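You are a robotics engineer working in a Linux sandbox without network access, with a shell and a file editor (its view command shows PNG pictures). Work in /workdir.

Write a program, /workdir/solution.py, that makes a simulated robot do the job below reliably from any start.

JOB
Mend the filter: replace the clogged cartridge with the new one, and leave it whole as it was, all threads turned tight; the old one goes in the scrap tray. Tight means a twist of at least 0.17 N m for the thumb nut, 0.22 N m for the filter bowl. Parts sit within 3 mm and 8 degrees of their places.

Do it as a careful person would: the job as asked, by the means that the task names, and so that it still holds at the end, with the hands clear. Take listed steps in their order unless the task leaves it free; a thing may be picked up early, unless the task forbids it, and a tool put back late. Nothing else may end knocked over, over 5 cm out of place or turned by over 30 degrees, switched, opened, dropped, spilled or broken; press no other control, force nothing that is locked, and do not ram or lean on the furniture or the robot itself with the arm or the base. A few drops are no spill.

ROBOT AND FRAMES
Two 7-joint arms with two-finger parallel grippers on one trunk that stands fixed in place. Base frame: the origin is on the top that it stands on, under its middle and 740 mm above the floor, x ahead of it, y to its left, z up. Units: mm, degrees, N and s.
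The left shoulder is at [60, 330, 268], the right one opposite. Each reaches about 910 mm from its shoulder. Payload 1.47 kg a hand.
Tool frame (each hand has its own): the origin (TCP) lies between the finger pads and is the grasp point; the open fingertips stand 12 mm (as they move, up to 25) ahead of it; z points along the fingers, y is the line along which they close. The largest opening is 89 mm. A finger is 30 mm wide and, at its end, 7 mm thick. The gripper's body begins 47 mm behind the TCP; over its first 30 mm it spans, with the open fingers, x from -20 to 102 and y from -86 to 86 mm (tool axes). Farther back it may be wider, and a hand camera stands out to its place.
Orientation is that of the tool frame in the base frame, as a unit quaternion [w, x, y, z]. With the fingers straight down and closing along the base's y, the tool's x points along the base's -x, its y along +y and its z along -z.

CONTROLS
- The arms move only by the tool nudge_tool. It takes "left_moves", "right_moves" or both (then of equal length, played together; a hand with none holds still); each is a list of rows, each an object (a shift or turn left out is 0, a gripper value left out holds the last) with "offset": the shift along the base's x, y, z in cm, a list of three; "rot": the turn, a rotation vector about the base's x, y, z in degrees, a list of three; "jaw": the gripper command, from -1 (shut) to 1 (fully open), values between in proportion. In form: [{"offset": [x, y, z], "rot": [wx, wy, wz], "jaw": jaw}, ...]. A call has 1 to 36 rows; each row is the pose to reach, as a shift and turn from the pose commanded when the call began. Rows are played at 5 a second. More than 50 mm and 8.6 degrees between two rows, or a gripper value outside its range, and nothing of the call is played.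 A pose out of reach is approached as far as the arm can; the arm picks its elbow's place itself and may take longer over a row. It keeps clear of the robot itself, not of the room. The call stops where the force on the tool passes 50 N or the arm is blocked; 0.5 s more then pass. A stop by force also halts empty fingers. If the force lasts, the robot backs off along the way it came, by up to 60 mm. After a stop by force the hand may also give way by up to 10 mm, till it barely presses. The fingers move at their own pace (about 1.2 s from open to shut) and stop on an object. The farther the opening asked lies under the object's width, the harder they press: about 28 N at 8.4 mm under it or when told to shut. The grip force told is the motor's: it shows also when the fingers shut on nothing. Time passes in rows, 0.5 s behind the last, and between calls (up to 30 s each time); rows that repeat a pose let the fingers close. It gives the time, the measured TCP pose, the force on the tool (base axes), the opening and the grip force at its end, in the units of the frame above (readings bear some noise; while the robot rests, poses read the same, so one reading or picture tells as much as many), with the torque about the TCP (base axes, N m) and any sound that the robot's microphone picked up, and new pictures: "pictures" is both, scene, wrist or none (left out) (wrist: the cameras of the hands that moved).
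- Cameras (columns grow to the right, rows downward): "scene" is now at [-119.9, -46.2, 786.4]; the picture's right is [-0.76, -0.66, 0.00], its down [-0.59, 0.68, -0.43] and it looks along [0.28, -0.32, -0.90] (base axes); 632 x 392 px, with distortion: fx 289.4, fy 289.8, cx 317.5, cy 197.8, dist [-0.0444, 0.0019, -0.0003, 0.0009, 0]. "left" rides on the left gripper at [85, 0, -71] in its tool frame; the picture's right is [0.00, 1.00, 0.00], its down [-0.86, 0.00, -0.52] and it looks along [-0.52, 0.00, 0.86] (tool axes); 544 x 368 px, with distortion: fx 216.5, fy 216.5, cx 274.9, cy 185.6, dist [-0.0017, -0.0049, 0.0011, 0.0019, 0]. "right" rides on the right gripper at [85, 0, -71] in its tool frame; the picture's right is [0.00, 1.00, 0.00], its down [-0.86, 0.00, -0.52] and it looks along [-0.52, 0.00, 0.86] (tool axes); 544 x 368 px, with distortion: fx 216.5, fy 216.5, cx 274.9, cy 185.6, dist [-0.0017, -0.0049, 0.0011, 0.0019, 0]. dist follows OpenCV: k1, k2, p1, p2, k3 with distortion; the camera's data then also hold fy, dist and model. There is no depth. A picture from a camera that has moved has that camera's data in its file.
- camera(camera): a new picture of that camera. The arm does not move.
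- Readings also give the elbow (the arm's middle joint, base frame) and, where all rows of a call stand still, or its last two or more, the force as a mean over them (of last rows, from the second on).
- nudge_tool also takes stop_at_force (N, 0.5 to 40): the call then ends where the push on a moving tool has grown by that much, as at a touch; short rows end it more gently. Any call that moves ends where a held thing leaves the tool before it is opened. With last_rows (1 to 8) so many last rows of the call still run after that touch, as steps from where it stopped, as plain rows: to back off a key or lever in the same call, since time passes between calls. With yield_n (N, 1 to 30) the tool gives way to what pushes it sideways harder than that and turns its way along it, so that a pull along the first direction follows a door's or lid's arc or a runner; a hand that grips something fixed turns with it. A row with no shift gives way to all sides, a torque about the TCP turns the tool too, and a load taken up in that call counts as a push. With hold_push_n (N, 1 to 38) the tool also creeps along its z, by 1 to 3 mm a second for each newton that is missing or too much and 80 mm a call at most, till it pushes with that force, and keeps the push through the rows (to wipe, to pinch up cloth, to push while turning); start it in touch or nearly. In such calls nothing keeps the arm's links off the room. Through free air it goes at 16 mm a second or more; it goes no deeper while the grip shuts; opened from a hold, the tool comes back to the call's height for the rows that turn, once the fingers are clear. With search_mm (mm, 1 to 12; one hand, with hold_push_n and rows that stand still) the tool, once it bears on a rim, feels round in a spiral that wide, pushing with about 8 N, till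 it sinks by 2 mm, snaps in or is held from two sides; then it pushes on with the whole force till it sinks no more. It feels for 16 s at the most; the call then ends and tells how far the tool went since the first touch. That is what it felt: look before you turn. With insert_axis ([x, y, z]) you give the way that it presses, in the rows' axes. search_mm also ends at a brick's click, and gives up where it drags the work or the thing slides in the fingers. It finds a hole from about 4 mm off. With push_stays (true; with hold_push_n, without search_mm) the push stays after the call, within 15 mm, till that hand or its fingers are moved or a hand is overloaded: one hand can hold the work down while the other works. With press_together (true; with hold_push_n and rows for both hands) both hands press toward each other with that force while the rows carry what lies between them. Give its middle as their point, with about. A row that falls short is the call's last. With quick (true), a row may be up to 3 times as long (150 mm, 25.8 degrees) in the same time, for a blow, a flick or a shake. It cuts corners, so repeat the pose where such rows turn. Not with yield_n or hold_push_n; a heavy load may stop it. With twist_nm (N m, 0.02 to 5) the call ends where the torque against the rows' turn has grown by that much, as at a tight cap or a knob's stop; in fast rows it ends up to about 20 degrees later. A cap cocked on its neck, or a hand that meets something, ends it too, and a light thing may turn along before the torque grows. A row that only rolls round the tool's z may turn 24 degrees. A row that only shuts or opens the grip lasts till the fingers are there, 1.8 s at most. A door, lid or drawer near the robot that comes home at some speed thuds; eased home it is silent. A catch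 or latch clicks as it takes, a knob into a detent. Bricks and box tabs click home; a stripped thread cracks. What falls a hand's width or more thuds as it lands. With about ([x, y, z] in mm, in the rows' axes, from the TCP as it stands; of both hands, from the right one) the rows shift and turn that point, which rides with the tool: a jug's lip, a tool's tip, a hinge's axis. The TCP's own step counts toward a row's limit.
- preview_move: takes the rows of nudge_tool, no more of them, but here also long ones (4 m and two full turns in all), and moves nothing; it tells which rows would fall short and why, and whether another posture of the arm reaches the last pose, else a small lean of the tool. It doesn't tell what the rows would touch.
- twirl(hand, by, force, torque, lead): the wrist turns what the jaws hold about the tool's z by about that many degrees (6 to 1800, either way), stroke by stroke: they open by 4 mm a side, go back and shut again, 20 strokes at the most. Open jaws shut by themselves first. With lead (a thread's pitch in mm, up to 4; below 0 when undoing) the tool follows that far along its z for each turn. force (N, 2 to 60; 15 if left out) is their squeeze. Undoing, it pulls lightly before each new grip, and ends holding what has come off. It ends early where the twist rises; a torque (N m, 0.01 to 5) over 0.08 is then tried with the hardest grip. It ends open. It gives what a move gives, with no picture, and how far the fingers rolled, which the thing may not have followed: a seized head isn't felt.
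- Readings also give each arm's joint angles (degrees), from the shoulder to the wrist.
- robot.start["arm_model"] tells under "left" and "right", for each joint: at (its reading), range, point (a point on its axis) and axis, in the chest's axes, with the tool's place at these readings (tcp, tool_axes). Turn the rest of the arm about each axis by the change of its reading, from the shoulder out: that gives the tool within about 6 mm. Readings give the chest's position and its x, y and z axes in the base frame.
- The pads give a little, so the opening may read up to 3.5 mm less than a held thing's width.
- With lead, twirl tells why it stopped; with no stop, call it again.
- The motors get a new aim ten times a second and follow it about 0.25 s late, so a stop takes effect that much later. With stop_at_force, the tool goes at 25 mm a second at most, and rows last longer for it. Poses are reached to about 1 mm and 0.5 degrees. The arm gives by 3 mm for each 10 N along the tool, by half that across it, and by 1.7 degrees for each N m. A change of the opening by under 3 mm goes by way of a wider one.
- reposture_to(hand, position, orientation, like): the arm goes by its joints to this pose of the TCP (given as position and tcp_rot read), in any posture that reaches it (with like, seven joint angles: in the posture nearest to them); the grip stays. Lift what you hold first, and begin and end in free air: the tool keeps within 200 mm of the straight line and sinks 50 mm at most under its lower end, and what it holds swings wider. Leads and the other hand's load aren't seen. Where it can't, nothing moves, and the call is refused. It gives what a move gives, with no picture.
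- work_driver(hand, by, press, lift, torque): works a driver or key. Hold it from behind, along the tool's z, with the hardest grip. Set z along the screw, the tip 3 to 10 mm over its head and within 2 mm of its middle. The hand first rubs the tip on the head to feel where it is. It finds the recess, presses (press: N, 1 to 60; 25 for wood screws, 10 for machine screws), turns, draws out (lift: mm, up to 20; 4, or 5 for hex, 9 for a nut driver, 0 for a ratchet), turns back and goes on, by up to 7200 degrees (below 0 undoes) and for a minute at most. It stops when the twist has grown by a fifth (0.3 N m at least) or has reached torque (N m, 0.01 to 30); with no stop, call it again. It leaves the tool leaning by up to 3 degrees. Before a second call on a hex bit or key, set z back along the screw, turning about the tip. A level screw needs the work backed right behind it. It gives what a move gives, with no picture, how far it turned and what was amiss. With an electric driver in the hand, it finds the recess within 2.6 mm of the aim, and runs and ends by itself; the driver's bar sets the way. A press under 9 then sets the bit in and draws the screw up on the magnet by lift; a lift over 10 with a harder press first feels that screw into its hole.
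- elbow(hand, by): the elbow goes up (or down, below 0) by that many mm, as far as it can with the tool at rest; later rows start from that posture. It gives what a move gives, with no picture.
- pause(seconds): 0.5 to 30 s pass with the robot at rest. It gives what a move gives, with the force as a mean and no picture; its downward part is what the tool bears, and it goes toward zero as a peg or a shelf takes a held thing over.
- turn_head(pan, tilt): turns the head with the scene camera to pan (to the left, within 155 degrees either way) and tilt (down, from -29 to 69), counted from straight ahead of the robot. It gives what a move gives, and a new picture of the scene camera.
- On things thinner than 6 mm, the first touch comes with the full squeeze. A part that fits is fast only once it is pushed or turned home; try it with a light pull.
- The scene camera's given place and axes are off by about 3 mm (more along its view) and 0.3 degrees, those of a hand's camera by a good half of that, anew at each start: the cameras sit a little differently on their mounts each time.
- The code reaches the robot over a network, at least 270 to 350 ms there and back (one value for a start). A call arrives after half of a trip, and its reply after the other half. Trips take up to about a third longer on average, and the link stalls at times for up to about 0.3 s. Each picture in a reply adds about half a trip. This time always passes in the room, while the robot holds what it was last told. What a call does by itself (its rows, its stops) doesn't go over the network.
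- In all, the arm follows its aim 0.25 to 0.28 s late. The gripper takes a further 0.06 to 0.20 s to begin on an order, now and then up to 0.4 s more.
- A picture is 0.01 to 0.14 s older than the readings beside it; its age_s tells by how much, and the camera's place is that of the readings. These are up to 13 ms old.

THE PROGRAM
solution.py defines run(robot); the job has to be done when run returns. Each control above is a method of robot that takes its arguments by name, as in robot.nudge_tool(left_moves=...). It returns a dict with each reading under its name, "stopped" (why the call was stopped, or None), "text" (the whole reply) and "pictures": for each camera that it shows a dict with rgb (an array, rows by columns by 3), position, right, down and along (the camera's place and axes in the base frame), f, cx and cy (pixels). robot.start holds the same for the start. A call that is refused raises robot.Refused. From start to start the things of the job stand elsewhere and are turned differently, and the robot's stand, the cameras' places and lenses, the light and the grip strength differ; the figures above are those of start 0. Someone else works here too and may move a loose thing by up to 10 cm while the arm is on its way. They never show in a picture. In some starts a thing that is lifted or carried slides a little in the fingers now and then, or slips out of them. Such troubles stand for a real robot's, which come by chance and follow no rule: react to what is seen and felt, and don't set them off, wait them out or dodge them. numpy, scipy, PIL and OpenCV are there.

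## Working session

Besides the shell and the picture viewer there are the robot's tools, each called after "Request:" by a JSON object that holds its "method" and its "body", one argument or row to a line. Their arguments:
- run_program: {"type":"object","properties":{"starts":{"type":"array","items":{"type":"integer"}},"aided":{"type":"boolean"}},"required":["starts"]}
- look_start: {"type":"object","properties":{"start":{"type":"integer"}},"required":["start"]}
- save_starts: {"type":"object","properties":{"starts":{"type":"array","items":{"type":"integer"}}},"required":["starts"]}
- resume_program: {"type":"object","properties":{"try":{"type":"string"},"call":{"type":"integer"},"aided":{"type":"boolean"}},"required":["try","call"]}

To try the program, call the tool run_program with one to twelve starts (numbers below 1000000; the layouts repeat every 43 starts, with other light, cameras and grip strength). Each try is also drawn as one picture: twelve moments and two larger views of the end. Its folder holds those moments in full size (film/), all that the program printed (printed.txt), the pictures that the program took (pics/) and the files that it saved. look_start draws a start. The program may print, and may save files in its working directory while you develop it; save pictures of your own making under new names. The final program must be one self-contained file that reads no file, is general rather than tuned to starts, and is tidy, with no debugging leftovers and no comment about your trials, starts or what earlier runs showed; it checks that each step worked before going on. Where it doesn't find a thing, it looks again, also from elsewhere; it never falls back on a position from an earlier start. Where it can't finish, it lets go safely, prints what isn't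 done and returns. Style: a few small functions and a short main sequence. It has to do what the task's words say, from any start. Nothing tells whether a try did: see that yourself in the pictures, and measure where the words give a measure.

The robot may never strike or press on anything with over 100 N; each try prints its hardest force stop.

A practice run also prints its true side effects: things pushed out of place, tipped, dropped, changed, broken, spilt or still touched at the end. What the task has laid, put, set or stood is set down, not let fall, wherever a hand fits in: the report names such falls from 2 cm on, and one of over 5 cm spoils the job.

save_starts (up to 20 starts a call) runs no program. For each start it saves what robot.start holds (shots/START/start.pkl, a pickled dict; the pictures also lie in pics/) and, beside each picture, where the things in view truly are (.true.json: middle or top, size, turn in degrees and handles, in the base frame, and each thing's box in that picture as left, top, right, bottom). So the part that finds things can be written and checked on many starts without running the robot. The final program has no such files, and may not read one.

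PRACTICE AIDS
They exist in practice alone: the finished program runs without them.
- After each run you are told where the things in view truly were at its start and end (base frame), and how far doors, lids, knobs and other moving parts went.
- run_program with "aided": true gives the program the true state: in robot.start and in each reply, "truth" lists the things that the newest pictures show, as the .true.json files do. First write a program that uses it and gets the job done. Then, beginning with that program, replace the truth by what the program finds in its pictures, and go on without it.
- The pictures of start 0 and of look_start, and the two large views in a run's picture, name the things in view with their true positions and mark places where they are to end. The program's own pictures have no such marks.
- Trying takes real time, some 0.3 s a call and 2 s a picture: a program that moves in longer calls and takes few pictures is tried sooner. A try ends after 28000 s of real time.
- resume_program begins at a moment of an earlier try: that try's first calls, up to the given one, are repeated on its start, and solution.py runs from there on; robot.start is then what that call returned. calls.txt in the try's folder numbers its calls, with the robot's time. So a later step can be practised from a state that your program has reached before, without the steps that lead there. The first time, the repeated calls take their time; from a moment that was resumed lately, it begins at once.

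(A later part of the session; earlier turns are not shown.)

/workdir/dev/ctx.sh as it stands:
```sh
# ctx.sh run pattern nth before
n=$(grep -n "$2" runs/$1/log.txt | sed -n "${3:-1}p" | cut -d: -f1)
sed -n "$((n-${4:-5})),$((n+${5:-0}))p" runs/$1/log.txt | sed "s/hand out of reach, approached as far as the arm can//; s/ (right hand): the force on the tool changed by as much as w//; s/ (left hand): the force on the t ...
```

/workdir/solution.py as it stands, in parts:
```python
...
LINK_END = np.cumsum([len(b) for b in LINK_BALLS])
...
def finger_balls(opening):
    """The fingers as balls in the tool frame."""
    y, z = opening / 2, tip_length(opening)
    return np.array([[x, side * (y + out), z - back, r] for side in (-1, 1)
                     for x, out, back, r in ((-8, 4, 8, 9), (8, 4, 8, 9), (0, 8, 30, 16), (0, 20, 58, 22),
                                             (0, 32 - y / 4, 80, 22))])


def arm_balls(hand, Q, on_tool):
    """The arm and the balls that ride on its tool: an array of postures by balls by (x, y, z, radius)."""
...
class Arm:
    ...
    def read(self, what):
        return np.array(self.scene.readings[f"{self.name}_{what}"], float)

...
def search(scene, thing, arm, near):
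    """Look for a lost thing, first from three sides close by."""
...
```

```bash
cd /workdir; sh dev/ctx.sh 041_start263 TROUBLE 1 45 6 200
```

```text
231 camera left view<look_at<stand<set_aside seal (480,-171,6 y111 t0)
seen seal plate 0.74 [ 480. -170.2 5.5] err [0. 0.8] tilt 0 
232 t529 l grip<take_off<fetch<scrap [ 479.2 -169.5 160.3] yaw100 tilt0 F [-0.1 -0.1 0.2] Tz 0.01 w 53.0 0.1 q [350.0, -30.0]
over clogged cartridge left [66.7]
233 t531 l repose<follow<travel<hover [ 350.1 -219.6 258.8] yaw80 tilt0 F [-1.2 -0.3 -0.5] Tz 0.0 w 53.0 0.1 q [67, 31, -7, 70, 4, 79, 140] qerr1 
234 t532 l to_axis<take_off [ 350. -221.5 259. ] yaw80 tilt0 F [-0.6 -0.2 0.5] Tz 0.0 w 53.0 0.0 q [330.0, -40.0]
235 t539 l to_axis<take_off [ 350.3 -218.9 117. ] yaw80 tilt0 F [0.4 0.8 0.5] Tz -0.03 w 53.0 0.1 q {saf: 5} [340.0, -40.0]
236 t540 l grip<shut_on<take_off<fetch [ 350.5 -218.6 117.5] yaw80 tilt0 F [-0.3 -0.1 -0.1] Tz 0.03 w 39.2 27.1 q [340.0, -40.0]
237 t547 l take_off<fetch [ 349.6 -220.6 259.3] yaw80 tilt0 F [-0.3 -0.7 -0.6] Tz -0.01 w 39.2 27.5 q {saf: 15} [330.0, -40.0]
spot clogged cartridge [350. 250. 0.] 42 28 2
238 t558 l slide<follow<travel<hover [ 407.5 -120.5 271.5] yaw89 tilt0 F [ 0.5 1.3 -0.3] Tz -0.03 w 39.2 26.9 q [320.0, -40.0]
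239 t562 l slide<follow<travel<hover [432.4 -11.4 274. ] yaw98 tilt1 F [-0.7 0.3 -0.5] Tz -0.02 w 39.2 27.6 q [310.0, -30.0]
240 t565 l slide<follow<travel<hover [429.8 92.1 260.5] yaw106 tilt0 F [-0.2 -1.3 -0.3] Tz 0.01 w 39.2 26.9 q [320.0, -30.0]
241 t568 l slide<follow<travel<hover [398.3 181.5 232.6] yaw113 tilt0 F [-0.4 0.6 -0.8] Tz 0.03 w 39.2 27.5 q [360.0, -30.0]
242 t570 l repose<follow<travel<hover [398.2 181.2 231.8] yaw113 tilt0 F [ 0.1 0.2 -0.6] Tz -0.02 w 39.2 27.5 q [31, -20, -6, 136, -3, 64, 139] qerr2 
243 t572 l slide<follow<travel<hover [350.3 249.7 191.9] yaw120 tilt0 F [-0.2 -0.4 -0.2] Tz -0.04 w 39.2 27.6 q [360.0, -80.0]
244 camera left view<set_aside<fetch<scrap clogg(351,248,171 y130 t0) scrap(350,-550,4 y90 t0)
bare 48.0 48
245 t574 l stand<set_aside [349.7 250. 190.4] yaw120 tilt0 F [ 0.3 -0.6 -0.5] Tz -0.01 w 39.2 27.0 q [360.0, -80.0]
246 t581 l slide<stand<set_aside<fetch [349.8 250.7 72.3] yaw120 tilt0 F [ 0.1 -0.4 -0.9] Tz 0.01 w 39.2 26.9 q {saf: 3} [360.0, -40.0]
247 t586 l slide<stand<set_aside<fetch [350. 250.2 55.7] yaw120 tilt0 F [0. 0.5 0.2] Tz 0.0 w 39.2 27.1 q {saf: 3} STOP 20 (left hand): the force on the tool changed by as much as [350.0, -40.0]
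248 t588 l grip<let_go<stand<set_aside [350. 250.2 55.6] yaw120 tilt0 F [-0.1 0.2 0.2] Tz 0.02 w 56.6 0.1 q [350.0, -40.0]
249 t590 l stand<set_aside [349.7 248.5 190.3] yaw120 tilt0 F [0.3 0.5 0.3] Tz 0.02 w 56.6 0.0 q [360.0, -80.0]
250 camera left view<look_at<stand<set_aside clogg(350,249,35 y130 t0)
seen clogged cartridge 0.62 [350.6 250. 35. ] err [0.6 1. ] tilt 0 
fetch clogged cartridge right 24.7 45 [60.3 38.3 4.9 69. -3.2 72.8 5. ]
251 t595 r grip<pick<fetch<scrap [ 311.1 -763.7 940.2] yaw-60 tilt125 F [0. 0.1 0. ] Tz 0.0 w 59.9 0.0 q [240.0, -360.0]
252 t597 l repose<follow<travel<park [359.5 -11.7 707.9] yaw39 tilt78 F [-1.1 0.4 0.3] Tz 0.0 w 56.6 0.1 q [55, -35, -4, 113, -2, 24, 92] qerr1 
253 t599 l repose<follow<travel<park [ 81.4 298.6 1110.8] yaw46 tilt157 F [-0.1 0.9 -0.8] Tz -0.01 w 56.6 0.1 q [88, -37, -4, 74, -7, -13, 52] qerr6 
254 t601 l repose<follow<travel<park [311.4 765.3 938.8] yaw60 tilt125 F [ 0.7 -0.4 0.5] Tz -0.01 w 56.6 0.1 q [118, -40, -4, 35, 3, -50, 3] qerr4 
255 t603 r repose<follow<travel<hover [ 88.8 -160.1 1150.1] yaw-87 tilt152 F [0.3 0.2 0.2] Tz -0.01 w 59.9 0.0 q [90, -9, -5, 41, 2, -4, 5] qerr1 
256 t605 r repose<follow<travel<hover [366.7 299.1 699.1] yaw65 tilt69 F [-0.3 0.5 0. ] Tz -0.02 w 59.9 0.1 q [63, 20, 2, 50, -2, 42, 1] qerr1 
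257 t608 r repose<follow<travel<hover [350.3 250.8 192.5] yaw60 tilt0 F [0.3 0. 0.7] Tz -0.04 w 59.9 0.1 q [61, 38, 4, 69, -3, 73, 5] qerr1 
258 camera right view<look_at<pick<fetch 
seen clogged cartridge 0.71 [349.4 250.6 35. ] err [-0.6 1.6] tilt 0 
259 t610 r pick<fetch [349.6 249.4 189.1] yaw60 tilt0 F [ 0.5 -0.2 -0.5] Tz -0.01 w 59.9 0.1 q [180.0, -190.0]
260 t612 r pick<fetch [349.3 250.6 191.3] yaw60 tilt0 F [0.1 0.2 0.1] Tz 0.03 w 59.9 0.0 q [180.0, -190.0]
261 t618 r pick<fetch [349.5 250.1 63.5] yaw60 tilt0 F [-0.1 0.3 0.3] Tz -0.03 w 59.9 0.2 q {saf: 4} [190.0, -200.0]
262 t620 r slide<pick<fetch<scrap [349.6 251.8 56.2] yaw60 tilt0 F [-0.6 0.4 0. ] Tz 0.0 w 59.9 0.0 q {saf: 4} [190.0, -200.0]
263 t621 r roll<pick<fetch<scrap [349.7 251.8 55.8] yaw15 tilt0 F [-0.2 -0.7 0. ] Tz 0.03 w 59.9 0.0 q [150.0, -250.0]
264 t623 r grip<shut_on<pick<fetch [349.4 251.4 55.5] yaw15 tilt0 F [-0.2 -0.1 0.3] Tz 0.03 w 39.4 26.5 q [150.0, -250.0]
265 t626 r roll<pick<fetch<scrap [349.6 251.1 56.2] yaw105 tilt0 F [-0.1 0.5 -0.4] Tz -0.05 w 53.6 0.2 q [240.0, -160.0]
266 t627 r pick<fetch [348.9 250.7 55.5] yaw105 tilt0 F [ 0.6 -0.2 0.1] Tz -0.03 w 53.6 0.0 q [240.0, -160.0]
267 t629 r grip<shut_on<pick<fetch [349. 250.7 55.5] yaw105 tilt0 F [-0.1 0. 0.1] Tz 0.02 w 39.7 28.5 q [240.0, -160.0]
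268 t632 r pick<fetch [347.9 251.3 152.6] yaw105 tilt0 F [-0.6 -0.1 0.5] Tz 0.04 w 0.0 17.1 q STOP 12 (right hand): the held thing left the tool; the commanded [230.0, -150.0]
TROUBLE the right hand stopped 38 mm short (stopped in row 12 (right hand): the held thing left the tool; the commanded pose is now the measured one)
269 t634 r grip<let_go<retreat<insist [347.9 251.2 152.6] yaw105 tilt0 F [-0.1 -0. 0.1] Tz -0.01 w 56.0 0.1 q [230.0, -150.0]
270 t640 r slide<retreat<insist [348.6 251.2 257.8] yaw105 tilt0 F [0.2 0.1 0.5] Tz 0.03 w 56.0 0.0 q {saf: 12} [220.0, -150.0]
271 t642 r grip<look_around<<genexpr><search [348.7 251.2 257.7] yaw105 tilt0 F [ 0.1 -0.1 0.1] Tz -0.01 w 88.9 0.1 q [220.0, -150.0]
272 t643 r repose<follow<travel<hover [347.6 251.1 260.3] yaw90 tilt0 F [-0.5 -0.2 0.4] Tz 0.02 w 88.9 0.1 q [70, 39, -11, 57, 7, 85, -29] qerr2 
273 camera right view<look_around<<genexpr><search clogg(354,265,35 y118 t0)
274 t645 r grip<look_around<<genexpr><search [347.3 251.2 260.3] yaw90 tilt0 F [ 0.1 -0.1 -0.1] Tz 0.0 w 88.9 0.1 q [220.0, -150.0]
```

```bash
cd /workdir; sed -n '322,331p;385,410p;535,552p' runs/041_start263/log.txt | sed "s/hand out of reach, approached as far as the arm can//; s/slide<move<//; s/  */ /g" | cut -c1-230; sed -n '630,642p' runs/041_start263/log.txt | sed 's/  */ /g' | cut -c1-200
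```

```text
290 t698 r pick<fetch [354.1 265.7 55.8] yaw25 tilt0 F [ 0. -0.8 0.1] Tz -0.02 w 53.9 0.0 q [150.0, -240.0]
291 t700 r grip<shut_on<pick<fetch [353.8 266. 55.5] yaw25 tilt0 F [0.1 0.1 0.2] Tz 0.01 w 40.1 27.6 q [150.0, -240.0]
292 t704 r pick<fetch [353.7 265.7 191.3] yaw25 tilt0 F [ 0. 0.6 -1. ] Tz -0.02 w 40.1 28.0 q [140.0, -230.0]
293 t713 r slide<follow<travel<hover [437.2 170.8 274.7] yaw18 tilt11 F [-0.2 0.5 -0.6] Tz -0.01 w 40.1 28.0 q [140.0, -230.0]
294 t718 r slide<follow<travel<hover [498.9 46.1 355.1] yaw9 tilt19 F [ 0.5 -1. 0.5] Tz 0.02 w 40.1 28.2 q [130.0, -220.0]
295 t722 r slide<follow<travel<hover [521.7 -96.6 421.1] yaw-3 tilt22 F [ 0.3 0.8 -0.4] Tz 0.02 w 40.1 28.0 q [130.0, -210.0]
296 t726 r slide<follow<travel<hover [ 512.1 -246. 449.8] yaw-15 tilt22 F [ 0.2 -0.5 -0.7] Tz 0.01 w 40.1 27.7 q [130.0, -220.0]
297 t730 r slide<follow<travel<hover [ 470.6 -380.8 445.3] yaw-26 tilt17 F [-0.3 -1.1 0.5] Tz -0.02 w 0.0 22.4 q [27, -20, -20, 103, -22, 87, 35] STOP 16 (right hand): the held thing left the tool; the commanded {'heard': 'thud, t
TROUBLE the clogged cartridge is not in the right hand
298 t732 r grip<let_go<retreat<insist [ 470.5 -380.8 445.2] yaw-26 tilt17 F [-0. 0. 0.1] Tz -0.01 w 56.1 0.0 q [150.0, -240.0]
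350 t897 l repose<follow<travel<hover [157.4 181.9 475.7] yaw-81 tilt6 F [0. 0. 0.1] Tz 0.0 w 88.7 0.1 q [69, -46, -1, 111, -8, 116, -16] qerr2 
351 t899 l repose<follow<travel<hover [ 34.7 133.9 463.4] yaw-131 tilt3 F [-0.4 0. 0.4] Tz -0.02 w 88.7 0.0 q [104, -44, -1, 113, -4, 112, -29] qerr3 
352 t900 l repose<follow<travel<hover [-94.1 176.5 448.5] yaw-178 tilt2 F [19.9 -8.2 -4.5] Tz 0.78 w 88.7 0.0 q [138, -44, -2, 116, 0, 107, -42] qerr5 
353 camera left view<look_around<<genexpr><search 
354 t902 r grip<look_around<<genexpr><search [ 310.1 -764. 940.3] yaw-60 tilt125 F [-0. -0.2 -0.5] Tz -0.01 w 88.6 0.1 q [250.0, -360.0]
355 t905 l repose<follow<travel<park [ 43.3 99.9 628.9] yaw-148 tilt38 F [ 0.8 -1.1 -0.2] Tz -0.04 w 88.7 0.1 q [105, -50, 0, 100, -10, 93, -40] qerr3 
356 t907 l repose<follow<travel<park [ 20.2 177. 970.7] yaw144 tilt103 F [-0.6 -0.8 0.1] Tz -0.01 w 88.7 0.0 q [108, -47, 0, 78, -4, 46, -28] qerr3 
357 t909 l repose<follow<travel<park [ 135. 502.2 1124.9] yaw82 tilt169 F [ 0.1 0. -0.4] Tz 0.0 w 88.7 0.1 q [114, -43, 0, 56, -1, -2, -15] qerr2 
358 t911 l repose<follow<travel<park [310.5 764.3 940.7] yaw60 tilt125 F [ 0.2 -0.7 0.1] Tz 0.0 w 88.7 0.1 q [123, -40, 5, 36, -5, -50, -4] qerr5 
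359 t913 r repose<follow<travel<hover [ 96.6 -361.5 1139.8] yaw-89 tilt157 F [ 1.3 -0.2 -0.8] Tz 0.0 w 88.6 0.0 q [99, -35, -3, 58, 3, 0, -9] qerr1 
360 t915 r repose<follow<travel<hover [145.7 28.9 847.6] yaw135 tilt78 F [-0.2 -0.6 -0.2] Tz 0.03 w 88.6 0.1 q [78, -31, -2, 81, 3, 51, -20] qerr2 
361 t918 r repose<follow<travel<hover [219.8 -59.1 450.2] yaw90 tilt0 F [0.1 0.4 0.4] Tz 0.01 w 88.6 0.0 q [60, -26, 0, 105, 0, 101, -30] qerr2 
362 camera right view<look_around<<genexpr><search 
363 t919 r grip<look_around<<genexpr><search [219.8 -59.1 450.2] yaw90 tilt0 F [ 0.2 -0. 0.3] Tz 0.0 w 88.6 0.0 q [280.0, -200.0]
364 t922 r repose<follow<travel<hover [ 240.6 -316.4 520. ] yaw2 tilt9 F [1. 0.3 0. ] Tz -0.02 w 88.6 0.1 q [58, -50, -12, 103, -21, 122, 37] qerr5 
365 t924 r repose<follow<travel<hover [ 200.3 -559.4 450. ] yaw-90 tilt0 F [-0.7 0.2 0.6] Tz 0.0 w 88.6 0.0 q [24, -55, -33, 107, -31, 119, 77] qerr41 
366 t926 r repose<follow<travel<hover [ 194.8 -546.9 460.4] yaw-89 tilt1 F [-0.5 0.7 -0.5] Tz 0.0 w 88.6 0.0 q [40, -63, -30, 105, -36, 129, 90] qerr5 
367 t928 r repose<follow<travel<hover [ 199.7 -560.1 449.8] yaw-90 tilt0 F [-0.4 -0.6 0.1] Tz 0.0 w 88.6 0.0 q [23, -55, -33, 107, -31, 119, 76] qerr42 
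368 t929 r repose<follow<travel<hover [ 193.5 -546.4 460.5] yaw-89 tilt1 F [ 0.4 0.1 -0.4] Tz 0.0 w 88.6 0.1 q [39, -63, -30, 105, -36, 129, 89] qerr5 
369 t930 r repose<follow<travel<hover [ 200.2 -559.8 449.8] yaw-90 tilt0 F [-0.5 -1.1 0.1] Tz 0.03 w 88.6 0.1 q [23, -55, -33, 107, -31, 119, 76] qerr42 
370 t932 r repose<follow<travel<hover [ 194.1 -546.3 460.4] yaw-89 tilt1 F [0.5 0.4 0.1] Tz 0.0 w 88.6 0.1 q [39, -63, -30, 105, -36, 129, 89] qerr5 
371 t933 r repose<follow<travel<hover [ 199.6 -560.3 450.3] yaw-90 tilt0 F [-0.3 0.6 -0.5] Tz 0.03 w 88.6 0.2 q [23, -55, -33, 107, -31, 119, 76] qerr42 
372 t935 r repose<follow<travel<hover [ 194. -546.9 460.8] yaw-89 tilt1 F [ 0.4 -0.2 -0.2] Tz 0.01 w 88.6 0.0 q [39, -63, -30, 105, -36, 129, 89] qerr5 
373 t936 r repose<follow<travel<hover [ 199.6 -560.1 450.1] yaw-90 tilt0 F [0.2 0.4 0.7] Tz -0.01 w 88.6 0.1 q [23, -55, -33, 107, -31, 119, 76] qerr42 
TROUBLE the right arm finds no clear way
374 t937 r grip<look_around<<genexpr><search [ 199.4 -559.9 450.1] yaw-90 tilt0 F [-0. -0. -0.1] Tz 0.01 w 88.6 0.1 q [210.0, -200.0]
494 t1268 l repose<follow<travel<hover [350.8 328.9 450.5] yaw0 tilt0 F [-0.4 0.2 0.1] Tz 0.02 w 88.7 0.1 q [-1, -30, 0, 108, 0, 103, 0] qerr0 
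495 t1270 l repose<follow<travel<hover [303.9 466.8 450.4] yaw45 tilt0 F [ 1.5 -0.1 -0.1] Tz 0.01 w 88.7 0.2 q [-31, -32, 1, 109, 1, 103, 15] qerr0 
496 t1272 l repose<follow<travel<hover [199. 560.4 449.8] yaw90 tilt0 F [ 0.7 0.3 -0.7] Tz 0.02 w 88.7 0.2 q [-60, -34, 0, 110, 0, 104, 31] qerr2 
497 camera left view<look_around<<genexpr><search 
498 t1274 l grip<look_around<<genexpr><search [199.8 559.8 449.7] yaw90 tilt0 F [ 0.1 0.1 -0. ] Tz 0.01 w 88.7 0.0 q [300.0, -210.0]
499 t1288 l repose<follow<travel<hover [228.4 365.4 409.1] yaw48 tilt20 F [-0.1 -0.2 0.5] Tz 0.02 w 88.7 0.0 q [-24, -39, 2, 119, 7, 120, 27] qerr1 
500 t1290 l repose<follow<travel<hover [115.7 256.3 399.5] yaw5 tilt41 F [-0.1 0.1 0.4] Tz 0.03 w 88.7 0.0 q [9, -43, 4, 126, 14, 136, 21] qerr0 
501 t1292 l repose<follow<travel<hover [105.2 223.2 400.3] yaw-44 tilt31 F [-0.3 -0.3 0.3] Tz -0.03 w 88.7 0.0 q [42, -43, 3, 124, 10, 129, 5] qerr1 
502 t1293 l repose<follow<travel<hover [ 67.8 182.7 409.3] yaw-89 tilt20 F [-0.6 0.3 -0.3] Tz 0.01 w 88.7 0.0 q [74, -43, 2, 121, 6, 122, -11] qerr2 
503 t1295 l repose<follow<travel<hover [ -5.2 159.2 425.7] yaw-135 tilt10 F [ 0.7 -0.7 0.4] Tz 0.0 w 88.7 0.1 q [106, -43, 1, 118, 3, 115, -27] qerr3 
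504 t1297 l repose<follow<travel<hover [-93.2 176. 446.4] yaw-178 tilt2 F [20.9 -8.7 -6.9] Tz 0.79 w 88.7 0.1 q [138, -43, -2, 116, 0, 107, -42] qerr5 
505 camera left view<look_around<<genexpr><search 
506 t1299 r grip<look_around<<genexpr><search [ 310.7 -763.6 940.2] yaw-60 tilt125 F [-0.1 0. -0.3] Tz 0.02 w 88.6 0.0 q [250.0, -360.0]
507 t1304 l repose<follow<travel<park [ 2.8 166.8 669.9] yaw-174 tilt52 F [ 0. -0.4 -0.3] Tz 0.01 w 88.7 0.1 q [35, -57, -6, 98, 53, 116, -95] qerr98 stopped (left hand): the arm was blocked (upper arm on something outside); {'the
TROUBLE the left arm was stopped on its way (stopped (left hand): the arm was blocked (upper arm on something outside); the commanded pose is now the measured one)
508 t1305 r grip<look_around<<genexpr><search [ 310.6 -763.8 940.1] yaw-60 tilt125 F [-0.1 -0.3 0.3] Tz 0.0 w 88.6 0.0 q [115, -40, -10, 35, 9, -50, 7] {'hardest press of base, trunk or arm so far': '39 N'} [240.0, -360.0]
509 t1307 l repose<follow<travel<park [ 47. 218.5 946.8] yaw170 tilt100 F [0.3 0.1 0.1] Tz 0.01 w 88.7 0.1 q [64, -52, -4, 77, 35, 60, -63] qerr0 {'hardest press of base, trunk or arm so far': '39 N'} 
510 t1309 l repose<follow<travel<park [ 98.9 525.4 1117.4] yaw104 tilt165 F [ 0.7 -0.1 0.1] Tz -0.02 w 88.7 0.1 q [92, -46, -2, 56, 17, 5, -31] qerr0 {'hardest press of base, trunk or arm so far': '39 N'} 
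584 t1543 l repose<follow<travel<hover [417.3 -49.5 190.7] yaw-80 tilt0 F [-0.1 0.4 -0.1] Tz -0.01 w 59.9 0.0 q [56, 12, -10, 108, 2, 60, -35] qerr2 {'hardest press of base, trunk or arm so far': '39 
585 camera left view<look_at<pick<fetch 
seen new cartridge 1.26 [413.8 -53.8 35. ] err [-2.2 -1.8] tilt 0 
586 t1546 l slide<move<pick<fetch [413.6 -56.8 190.1] yaw-80 tilt0 F [ 0.7 0.2 -0.6] Tz 0.03 w 59.9 0.1 q [56, 12, -10, 109, 2, 59, -34] {'hardest press of base, trunk or arm so far': '39 N'} [140.0, 
587 t1547 l slide<move<pick<fetch [413.7 -53.7 191.3] yaw-80 tilt0 F [0.4 0.5 0. ] Tz -0.01 w 59.9 0.1 q [56, 12, -10, 108, 2, 60, -34] {'hardest press of base, trunk or arm so far': '39 N'} [140.0, -
588 t1553 l slide<move<pick<fetch [413.5 -53.3 65.1] yaw-80 tilt0 F [ 0.7 0.1 -0.5] Tz -0.02 w 59.9 0.2 q [54, 23, -7, 116, 5, 42, -36] {'stop_at_force': 4} {'hardest press of base, trunk or arm so fa
589 t1555 l slide<pick<fetch<put_on [412.7 -53.9 54.5] yaw-80 tilt0 F [ 0.7 -0.1 -1. ] Tz 0.01 w 59.9 0.0 q [54, 24, -7, 117, 4, 40, -36] {'stop_at_force': 4} {'hardest press of base, trunk or arm so 
590 t1556 l roll<pick<fetch<put_on [412.9 -55. 55.1] yaw-125 tilt0 F [-1.2 0. 0. ] Tz -0.04 w 59.9 0.1 q [46, 24, 2, 117, -1, 39, -77] {'hardest press of base, trunk or arm so far': '39 N'} [130.0, -2
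591 t1559 l grip<shut_on<pick<fetch [413.3 -54.7 54.9] yaw-125 tilt0 F [ 0.1 -0.1 -0.1] Tz 0.04 w 0.0 20.4 q [46, 24, 2, 117, -1, 39, -77] {'hardest press of base, trunk or arm so far': '39 N'} [130.0
TROUBLE the fingers missed the new cartridge
592 t1560 l grip<retreat<insist [413.3 -54.8 54.8] yaw-125 tilt0 F [ 0.1 -0.3 0.2] Tz -0.01 w 14.1 0.1 q [46, 24, 2, 117, -1, 39, -77] {'hardest press of base, trunk or arm so far': '39 N'} [130.0, -2
593 t1567 l slide<retreat<insist [413.4 -54.2 206.2] yaw-125 tilt0 F [ 0.4 -0.5 0. ] Tz 0.0 w 14.1 0.0 q [44, 11, 4, 108, -1, 61, -77] {'stop_at_force': 12} {'hardest press of base, trunk or arm so fa
594 t1570 l grip<look_around<<genexpr><search [413.4 -54.1 205.8] yaw-125 tilt0 F [-0. 0. -0.] Tz 0.02 w 88.4 0.1 q [44, 11, 4, 108, -1, 61, -77] {'hardest press of base, trunk or arm so far': '39 N'}
```

```bash
cd /workdir; for r in 238,270 400,415 585,600; do sed -n "${r}p" runs/041_start42/log.txt | sed "s/hand out of reach, approached as far as the arm can//; s/slide<move<//; s/  */ /g" | cut -c1-210; echo; done; grep -n "camera\|pause" runs/040_start263/calls.txt | tr '\n' ';' | cut -c1-1500
```

```text
218 t508 l grip<let_go<retreat<insist [ 0.6 -171.1 194.8] yaw-20 tilt0 F [ 0.2 0.1 -0.2] Tz -0.01 w 53.5 0.0 q [20.0, -90.0]
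219 t509 l slide<retreat<insist [ 0.7 -170.8 200.1] yaw-20 tilt0 F [ 0.3 -0.5 0.2] Tz -0.04 w 53.5 0.1 q {'stop_at_force': 12} [20.0, -90.0]
220 t511 l grip<take_off<remove<insist [ 0.7 -170.8 200.9] yaw-20 tilt0 F [0.1 0.2 0.2] Tz 0.02 w 50.7 0.0 q [20.0, -90.0]
over seal plate left [33.6]
221 t513 l to_axis<take_off [ -0.7 -169.9 198.6] yaw-20 tilt0 F [ 0.2 0.4 -0.3] Tz -0.03 w 50.7 0.0 q [20.0, -90.0]
222 t516 l to_axis<take_off [ 0.9 -170.6 158.6] yaw-20 tilt0 F [-0.6 -0.1 0.1] Tz -0.01 w 50.7 0.1 q {'stop_at_force': 5} [20.0, -90.0]
223 t517 l grip<shut_on<take_off<remove [ 0.9 -170.7 158.7] yaw-20 tilt0 F [0.2 0.1 0. ] Tz 0.0 w 36.3 27.6 q [20.0, -90.0]
224 t520 l take_off<remove [ -1.1 -169.9 200. ] yaw-20 tilt0 F [-0.6 -0.1 -1.3] Tz -0.02 w 36.3 28.1 q {'stop_at_force': 15} [20.0, -90.0]
spot seal plate [ -90. -250. 0.] -8 13 11
225 t554 l slide<follow<travel<hover [ -55.5 -217.6 314.4] yaw-50 tilt7 F [-0.5 0.5 -0.1] Tz 0.02 w 36.3 27.3 q [260.0, -120.0]
226 t558 l slide<follow<travel<hover [ -92. -226.8 436.8] yaw-77 tilt15 F [-0.2 0.3 0.2] Tz 0.01 w 36.4 28.1 q [230.0, -140.0]
227 t561 l slide<follow<travel<hover [ -67.5 -189.1 344.1] yaw-104 tilt5 F [0.6 0.2 0.5] Tz 0.01 w 36.4 28.1 q [210.0, -170.0]
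228 t563 l repose<follow<travel<hover [ -67.1 -188.1 343.7] yaw-104 tilt5 F [ 0.4 -0.3 -0.9] Tz 0.04 w 36.4 28.0 q [55, 21, 65, 83, -24, 89, 15] qerr2 
229 t568 l slide<follow<travel<hover [ -88.9 -249.7 160.2] yaw-100 tilt0 F [-0.2 0.5 -0.7] Tz 0.02 w 36.4 28.2 q [210.0, -10.0]
230 t569 l repose<follow<travel<hover [ -90.1 -250.3 161.1] yaw-100 tilt0 F [-0.4 1.2 -0.3] Tz -0.01 w 36.4 28.3 q [72, 36, 44, 88, -26, 67, 20] qerr0 
231 camera left view<set_aside<remove<insist seal (-90,-249,140 y3 t0)
bare 48.0 48
232 t571 l stand<set_aside [ -89.9 -250.1 161.5] yaw-100 tilt0 F [-0.3 -1. 0.5] Tz 0.01 w 36.4 27.6 q [210.0, -10.0]
233 t578 l slide<stand<set_aside<remove [ -90.4 -250.5 41.6] yaw-100 tilt0 F [-0.5 -0.6 0. ] Tz 0.0 w 36.4 28.2 q {'stop_at_force': 3} [210.0, -40.0]
234 t583 l slide<stand<set_aside<remove [ -90.2 -250.1 26.5] yaw-100 tilt0 F [ 0.2 0.4 -0.1] Tz -0.02 w 36.4 27.7 q {'stop_at_force': 3} STOP 20 (left hand): the force on the tool changed by as much as [210.0, 
235 t585 l grip<let_go<stand<set_aside [ -90.2 -250.1 26.5] yaw-100 tilt0 F [-0.1 0.1 0.3] Tz 0.01 w 53.2 0.0 q [210.0, -30.0]
236 t587 l stand<set_aside [ -91.3 -249. 160.9] yaw-100 tilt0 F [-0.9 0.2 -0.4] Tz 0.03 w 53.2 0.1 q [210.0, -10.0]
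237 camera left view<look_at<stand<set_aside seal (-90,-248,6 y3 t0)
seen seal plate 0.69 [ -88.8 -247.9 5.5] err [1.2 0.1] tilt 0 
238 t594 l grip<take_off<fetch<scrap [ -91.3 -249. 160.5] yaw-100 tilt0 F [0. 0.1 0.1] Tz 0.0 w 54.1 0.1 q [210.0, -10.0]
over clogged cartridge left [27.7]
TROUBLE the left arm finds no clear way
239 t627 l slide<retreat<insist [ -90.2 -249.9 205.5] yaw-100 tilt0 F [-0.3 0.2 -0.4] Tz 0.03 w 54.1 0.1 q {'stop_at_force': 12} [210.0, -10.0]
240 t633 l grip<take_off<fetch<scrap [ -90. -249.8 205.3] yaw-100 tilt0 F [-0.3 0.2 0. ] Tz -0.03 w 54.1 0.1 q [210.0, -10.0]
over clogged cartridge left [27.7]
241 t635 l repose<follow<travel<hover [ -89. -250. 260.3] yaw-100 tilt0 F [-0.5 0.1 0.9] Tz -0.02 w 54.1 0.1 q [72, 32, 47, 78, -24, 80, 18] qerr1 
242 t637 l repose<follow<travel<hover [ 0.1 -169.7 259.2] yaw-120 tilt0 F [ 1.1 -0.2 -0.6] Tz 0.0 w 54.1 0.1 q [60, 7, 38, 106, -4, 69, -20] qerr2 
243 t638 l to_axis<take_off [ -1.1 -169.8 259. ] yaw-120 tilt0 F [-0.5 0.2 -0.1] Tz 0.01 w 54.1 0.2 q [190.0, -190.0]

358 camera left view<look_around<<genexpr><search 
359 t1006 l grip<look_around<<genexpr><search [ -92.1 -254.7 260.5] yaw150 tilt0 F [-0.1 -0. 0.1] Tz -0.04 w 88.3 0.0 q [90.0, -280.0]
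360 t1008 l repose<follow<travel<hover [ -77.6 -230.3 394. ] yaw162 tilt24 F [-0.7 0.2 0.4] Tz 0.03 w 88.3 0.0 q [58, 27, 52, 69, 2, 88, -91] qerr1 
361 t1011 l repose<follow<travel<hover [-109.9 -230.5 356. ] yaw-114 tilt13 F [ 0.8 0.3 -1.2] Tz 0.02 w 88.3 0.0 q [64, 22, 50, 79, -8, 78, -2] qerr0 
362 t1012 l repose<follow<travel<hover [ -92.1 -255. 260.2] yaw-90 tilt0 F [ 0.5 -0.1 -1. ] Tz 0.01 w 88.3 0.1 q [89, 28, 21, 76, -10, 78, 20] qerr1 
363 camera left view<look_around<<genexpr><search 
seen seal plate 0.86 [ -88.8 -251.9 5.5] [86. 47.] err [-0.8 1.1] tilt 0 
fetch seal plate left 12.3 0 [ 71.4 35.8 43.3 88.5 -26.1 66.1 20. ]
364 t1028 l grip<pick<fetch<put_on [ -92.1 -254.9 260.4] yaw-90 tilt0 F [-0. 0.1 -0.1] Tz 0.03 w 56.5 0.1 q [210.0, -160.0]
TROUBLE the left arm finds no clear way
fetch seal plate left 12.3 0 [ 71.4 35.8 43.3 88.5 -26.1 66.1 20. ]
365 t1059 l grip<pick<fetch<put_on [ -92.1 -254.9 260.4] yaw-90 tilt0 F [-0.2 0.3 0. ] Tz -0.02 w 56.5 0.1 q [210.0, -160.0]
366 t1061 l repose<follow<travel<hover [-125.3 -242.8 310. ] yaw-104 tilt10 F [ 0.1 -0.8 0.2] Tz 0.01 w 56.5 0.0 q [68, 29, 51, 78, -14, 77, 12] qerr1 
367 t1063 l repose<follow<travel<hover [ -88.9 -251.6 161.5] yaw-100 tilt0 F [-0.3 -0.3 -0.4] Tz 0.01 w 56.5 0.1 q [71, 36, 44, 88, -26, 66, 20] qerr0 
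368 camera left view<look_at<pick<fetch 
seen seal plate 0.69 [ -88.1 -252.2 5.5] err [-0.1 0.8] tilt 0 

529 t1491 l slide<follow<travel<hover [ 0.6 -168.6 303.9] yaw160 tilt0 F [ 0.1 0.2 -1.4] Tz 0.01 w 56.6 27.5 q [110.0, -270.0]
530 t1493 l roll<to_axis<lower_onto<put_on [ 0.4 -171. 303.7] yaw-125 tilt0 F [-0.6 0.2 -0.9] Tz -0.02 w 56.6 27.5 q [190.0, -200.0]
531 t1494 l to_axis<lower_onto [ -0.3 -168.5 304.6] yaw-125 tilt0 F [-0.7 -0.5 -1.4] Tz -0.01 w 56.6 27.2 q [190.0, -200.0]
532 t1502 l slide<lower_onto<put_on<insist [ 1.1 -168. 172.1] yaw-125 tilt0 F [-1.1 0.7 -0.1] Tz 0.06 w 56.6 26.8 q {'stop_at_force': 3} [190.0, -40.0]
533 t1506 l slide<lower_onto<put_on<insist [ 0. -169.9 156.3] yaw-125 tilt0 F [-0.3 0. 0. ] Tz 0.02 w 56.6 27.3 q {'stop_at_force': 3} STOP 18 (left hand): the force on the tool changed by as much as [190.0, -4
534 t1524 l lower_onto<put_on<insist [ 5.7 -168.5 157. ] yaw-128 tilt2 F [-0.1 -0.8 6.9] Tz -0.02 w 56.6 26.4 q [38, 23, 63, 114, -22, 58, -16] {'hold_push_n': 8, 'search_mm': 6} {'the left tool went since the 
535 t1530 l roll<start_thread<put_on<insist [ 0.5 -175.4 157.2] yaw83 tilt1 F [-2.9 0.1 2.7] Tz 0.03 w 56.6 26.7 q {'hold_push_n': 4, 'twist_nm': 0.15, 'about': [-5.749793595337196, -1.250756777410345, -0.0]} [
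536 t1532 l slide<held_fast<start_thread<put_on [ 3.7 -175.3 163.4] yaw83 tilt1 F [-0.7 2.3 -1.2] Tz -0.04 w 56.6 26.7 q {'stop_at_force': 8} [30.0, -190.0]
TROUBLE the thread of the filter bowl did not take
537 t1539 l slide<retreat<insist [ 4. -175.7 304.6] yaw83 tilt1 F [-0.1 -0.3 -1.4] Tz 0.02 w 56.6 26.3 q {'stop_at_force': 12} [30.0, -350.0]
spot filter bowl [ 160. -200. 0.] 33 22 1
538 t1546 l slide<follow<travel<hover [ 158.4 -199.7 230.3] yaw100 tilt0 F [ 0.3 0.1 -1.3] Tz 0.01 w 56.6 26.9 q [30.0, -110.0]
539 camera left view<set_aside<retreat<insist filte(158,-198,192 y127 t4) scrap(0,-500,20 y90 t0)
bare 31.8 38
540 t1548 l stand<set_aside [ 160.9 -199.5 229.9] yaw100 tilt0 F [-0.1 -0.3 0. ] Tz -0.02 w 56.6 26.3 q [30.0, -110.0]
541 t1555 l slide<stand<set_aside<retreat [ 160.6 -200. 111.7] yaw100 tilt0 F [-0.6 -0.3 -1. ] Tz 0.0 w 56.6 26.9 q {'stop_at_force': 3} [30.0, -100.0]

7:7 12.6 s camera;10:10 16.4 s camera;19:19 32.6 s camera;22:22 37.0 s camera;31:31 72.3 s camera;106:106 238.2 s camera;112:112 256.2 s camera;204:204 454.3 s camera;210:210 472.9 s camera;222:222 498.8 s camera;229:229 518.1 s camera;242:242 568.3 s camera;249:249 587.3 s camera;257:257 605.5 s camera;273:273 686.6 s camera;279:279 704.7 s camera;282:282 716.4 s camera;296:296 792.5 s camera;302:302 810.2 s camera;305:305 821.7 s camera;319:319 896.1 s camera;325:325 910.4 s camera;328:328 921.3 s camera;338:338 947.2 s camera;341:341 951.2 s camera;345:345 958.1 s camera;348:348 985.0 s camera;363:363 1032.7 s camera;369:369 1047.3 s camera;379:379 1072.3 s camera;403:403 1141.2 s camera;430:430 1214.4 s camera;536:536 1467.0 s camera;
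```

```bash
cd /workdir; cat > dev/carry2.py <<'E'
import re,sys,glob,numpy as np,pickle
tot=np.zeros(4)
for d in sorted(sum([glob.glob(a) for a in sys.argv[1:]],[])):
    try: L=open(d+'/log.txt').read().split('\n')
    except: continue
    m=re.search(r'filte\((-?\d+),(-?\d+),109 y(-?\d+)','\n'.join(L))
    if not m: continue
    Fx,Fy,yaw=map(int,m.groups()); sg=np.sign(yaw)
    prev={}; S=np.zeros(4); by={}
    for l in L:
        m=re.match(r'\d+ t(\d+) ([lr]) (\S+) \[\s*([-\d.]+)\s+([-\d.]+)\s+([-\d.]+)\s*\].* w ([\d.]+) ([\d.]+)',l)
        if not m: continue
        t,h,wh,x,y,z,w,g=m.groups(); p=np.array([x,y,z],float); w,g=float(w),float(g)
        if g>15 and w>15 and h in prev and 'roll' not in wh:
            P=np.linspace(prev[h],p,11); dl=np.linalg.norm(p-prev[h])
            edge=np.minimum(200-(P[:,0]-Fx)*sg,P[:,1]*np.sign(Fy)+430)
            v=dl*np.array([1,(P[:,2]>320).mean(),(edge<25).mean(),((edge<25)|(P[:,2]>320)).mean()]); S+=v
            k={57:'B',55:'B',56:'B',24:'N',23:'N',25:'N',22:'N',35:'P',36:'P',37:'P'}.get(round(w),'C'); by[k]=by.get(k,0)+int(v[3])
        prev[h]=p
    tot+=S; print(d[5:],(Fx,Fy),S.astype(int),by)
print(tot.astype(int),(tot/tot[0]).round(2))
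E
python3 dev/carry2.py 'runs/039*' 'runs/041*' 'runs/033*'
python3 - <<'E'
exec(open('/workdir/solution.py').read())
for q in ([138,-44,-2,116,0,107,-42],[35,-57,-6,98,53,116,-95]):
    b=arm_balls('left',np.array(q,float),finger_balls(88))[0]; i=(b[:,0]-b[:,3]).argmin(); print((b[i,0]-b[i,3]).round(),i,LINK_END)
E
```

```text
033_start45 (150, 180) [4979  487    0  487] {'B': 0, 'N': 482, 'P': 0, 'C': 0}
033_start47 (0, -170) [5471  175 1514 1689] {'B': 52, 'N': 290, 'P': 0, 'C': 1336}
033_start48 (350, -220) [5758  125    0  125] {'B': 124, 'N': 0, 'P': 0, 'C': 0}
033_start50 (100, 170) [8418 1287    0 1287] {'B': 560, 'N': 0, 'P': 179, 'C': 531}
033_start53 (100, -170) [5886  413  651 1064] {'B': 379, 'N': 28, 'P': 0, 'C': 649}
033_start54 (0, -170) [5837  652 1642 2270] {'B': 0, 'N': 711, 'P': 749, 'C': 793}
033_start56 (150, 180) [4582  363    0  363] {'B': 296, 'N': 0, 'P': 61, 'C': 0}
033_start59 (150, -180) [4809   60    0   60] {'B': 0, 'N': 0, 'P': 58, 'C': 0}
033_start60 (100, 170) [9000 3477    0 3477] {'B': 174, 'N': 1465, 'P': 644, 'C': 1169}
033_start61 (100, 170) [7567 2424    0 2424] {'B': 466, 'N': 728, 'P': 453, 'C': 757}
033_start64 (150, -180) [5372  117    0  117] {'B': 50, 'N': 0, 'P': 63, 'C': 0}
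033_start65 (150, 180) [3724    0    0    0] {'B': 0, 'N': 0, 'P': 0, 'C': 0}
039_start103 (100, 170) [9224 4130    0 4130] {'B': 146, 'N': 1018, 'P': 1694, 'C': 1244}
039_start123 (150, 220) [7571 1999    0 1999] {'B': 0, 'N': 0, 'P': 1012, 'C': 975}
039_start23 (150, 220) [9088 1750    0 1750] {'B': 0, 'N': 619, 'P': 0, 'C': 1115}
039_start25 (50, -170) [5213    0 1298 1298] {'B': 0, 'N': 0, 'P': 234, 'C': 1054}
039_start26 (150, -180) [3811    0    0    0] {'B': 0, 'N': 0, 'P': 0, 'C': 0}
039_start27 (0, -170) [5997    0 1216 1216] {'B': 0, 'N': 338, 'P': 0, 'C': 872}
039_start28 (0, -170) [7153  948 2865 3357] {'B': 1005, 'N': 0, 'P': 302, 'C': 2021}
039_start29 (0, -170) [5620  123 1520 1615] {'B': 63, 'N': 496, 'P': 0, 'C': 1046}
039_start57 (150, 220) [7437  293    0  293] {'B': 0, 'N': 0, 'P': 231, 'C': 51}
039_start74 (100, 170) [8153 1026    0 1026] {'B': 619, 'N': 248, 'P': 0, 'C': 145}
039_start79 (100, 170) [5653 2447    0 2447] {'B': 256, 'N': 449, 'P': 917, 'C': 805}
039_start91 (350, -220) [5315  149    0  149] {'B': 123, 'N': 0, 'P': 0, 'C': 24}
041_start263 (350, -220) [5315  409    0  409] {'B': 24, 'N': 0, 'P': 0, 'C': 383}
041_start41 (0, -170) [6657   57 1591 1627] {'B': 430, 'N': 0, 'P': 0, 'C': 1188}
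041_start42 (0, -170) [7595 1186 1924 3084] {'B': 422, 'N': 826, 'P': 839, 'C': 970}
[171219  24110  14224  37777] [1.   0.14 0.08 0.22]
-200.0 48 [ 9 15 21 28 35 41 51]
-163.0 18 [ 9 15 21 28 35 41 51]
```

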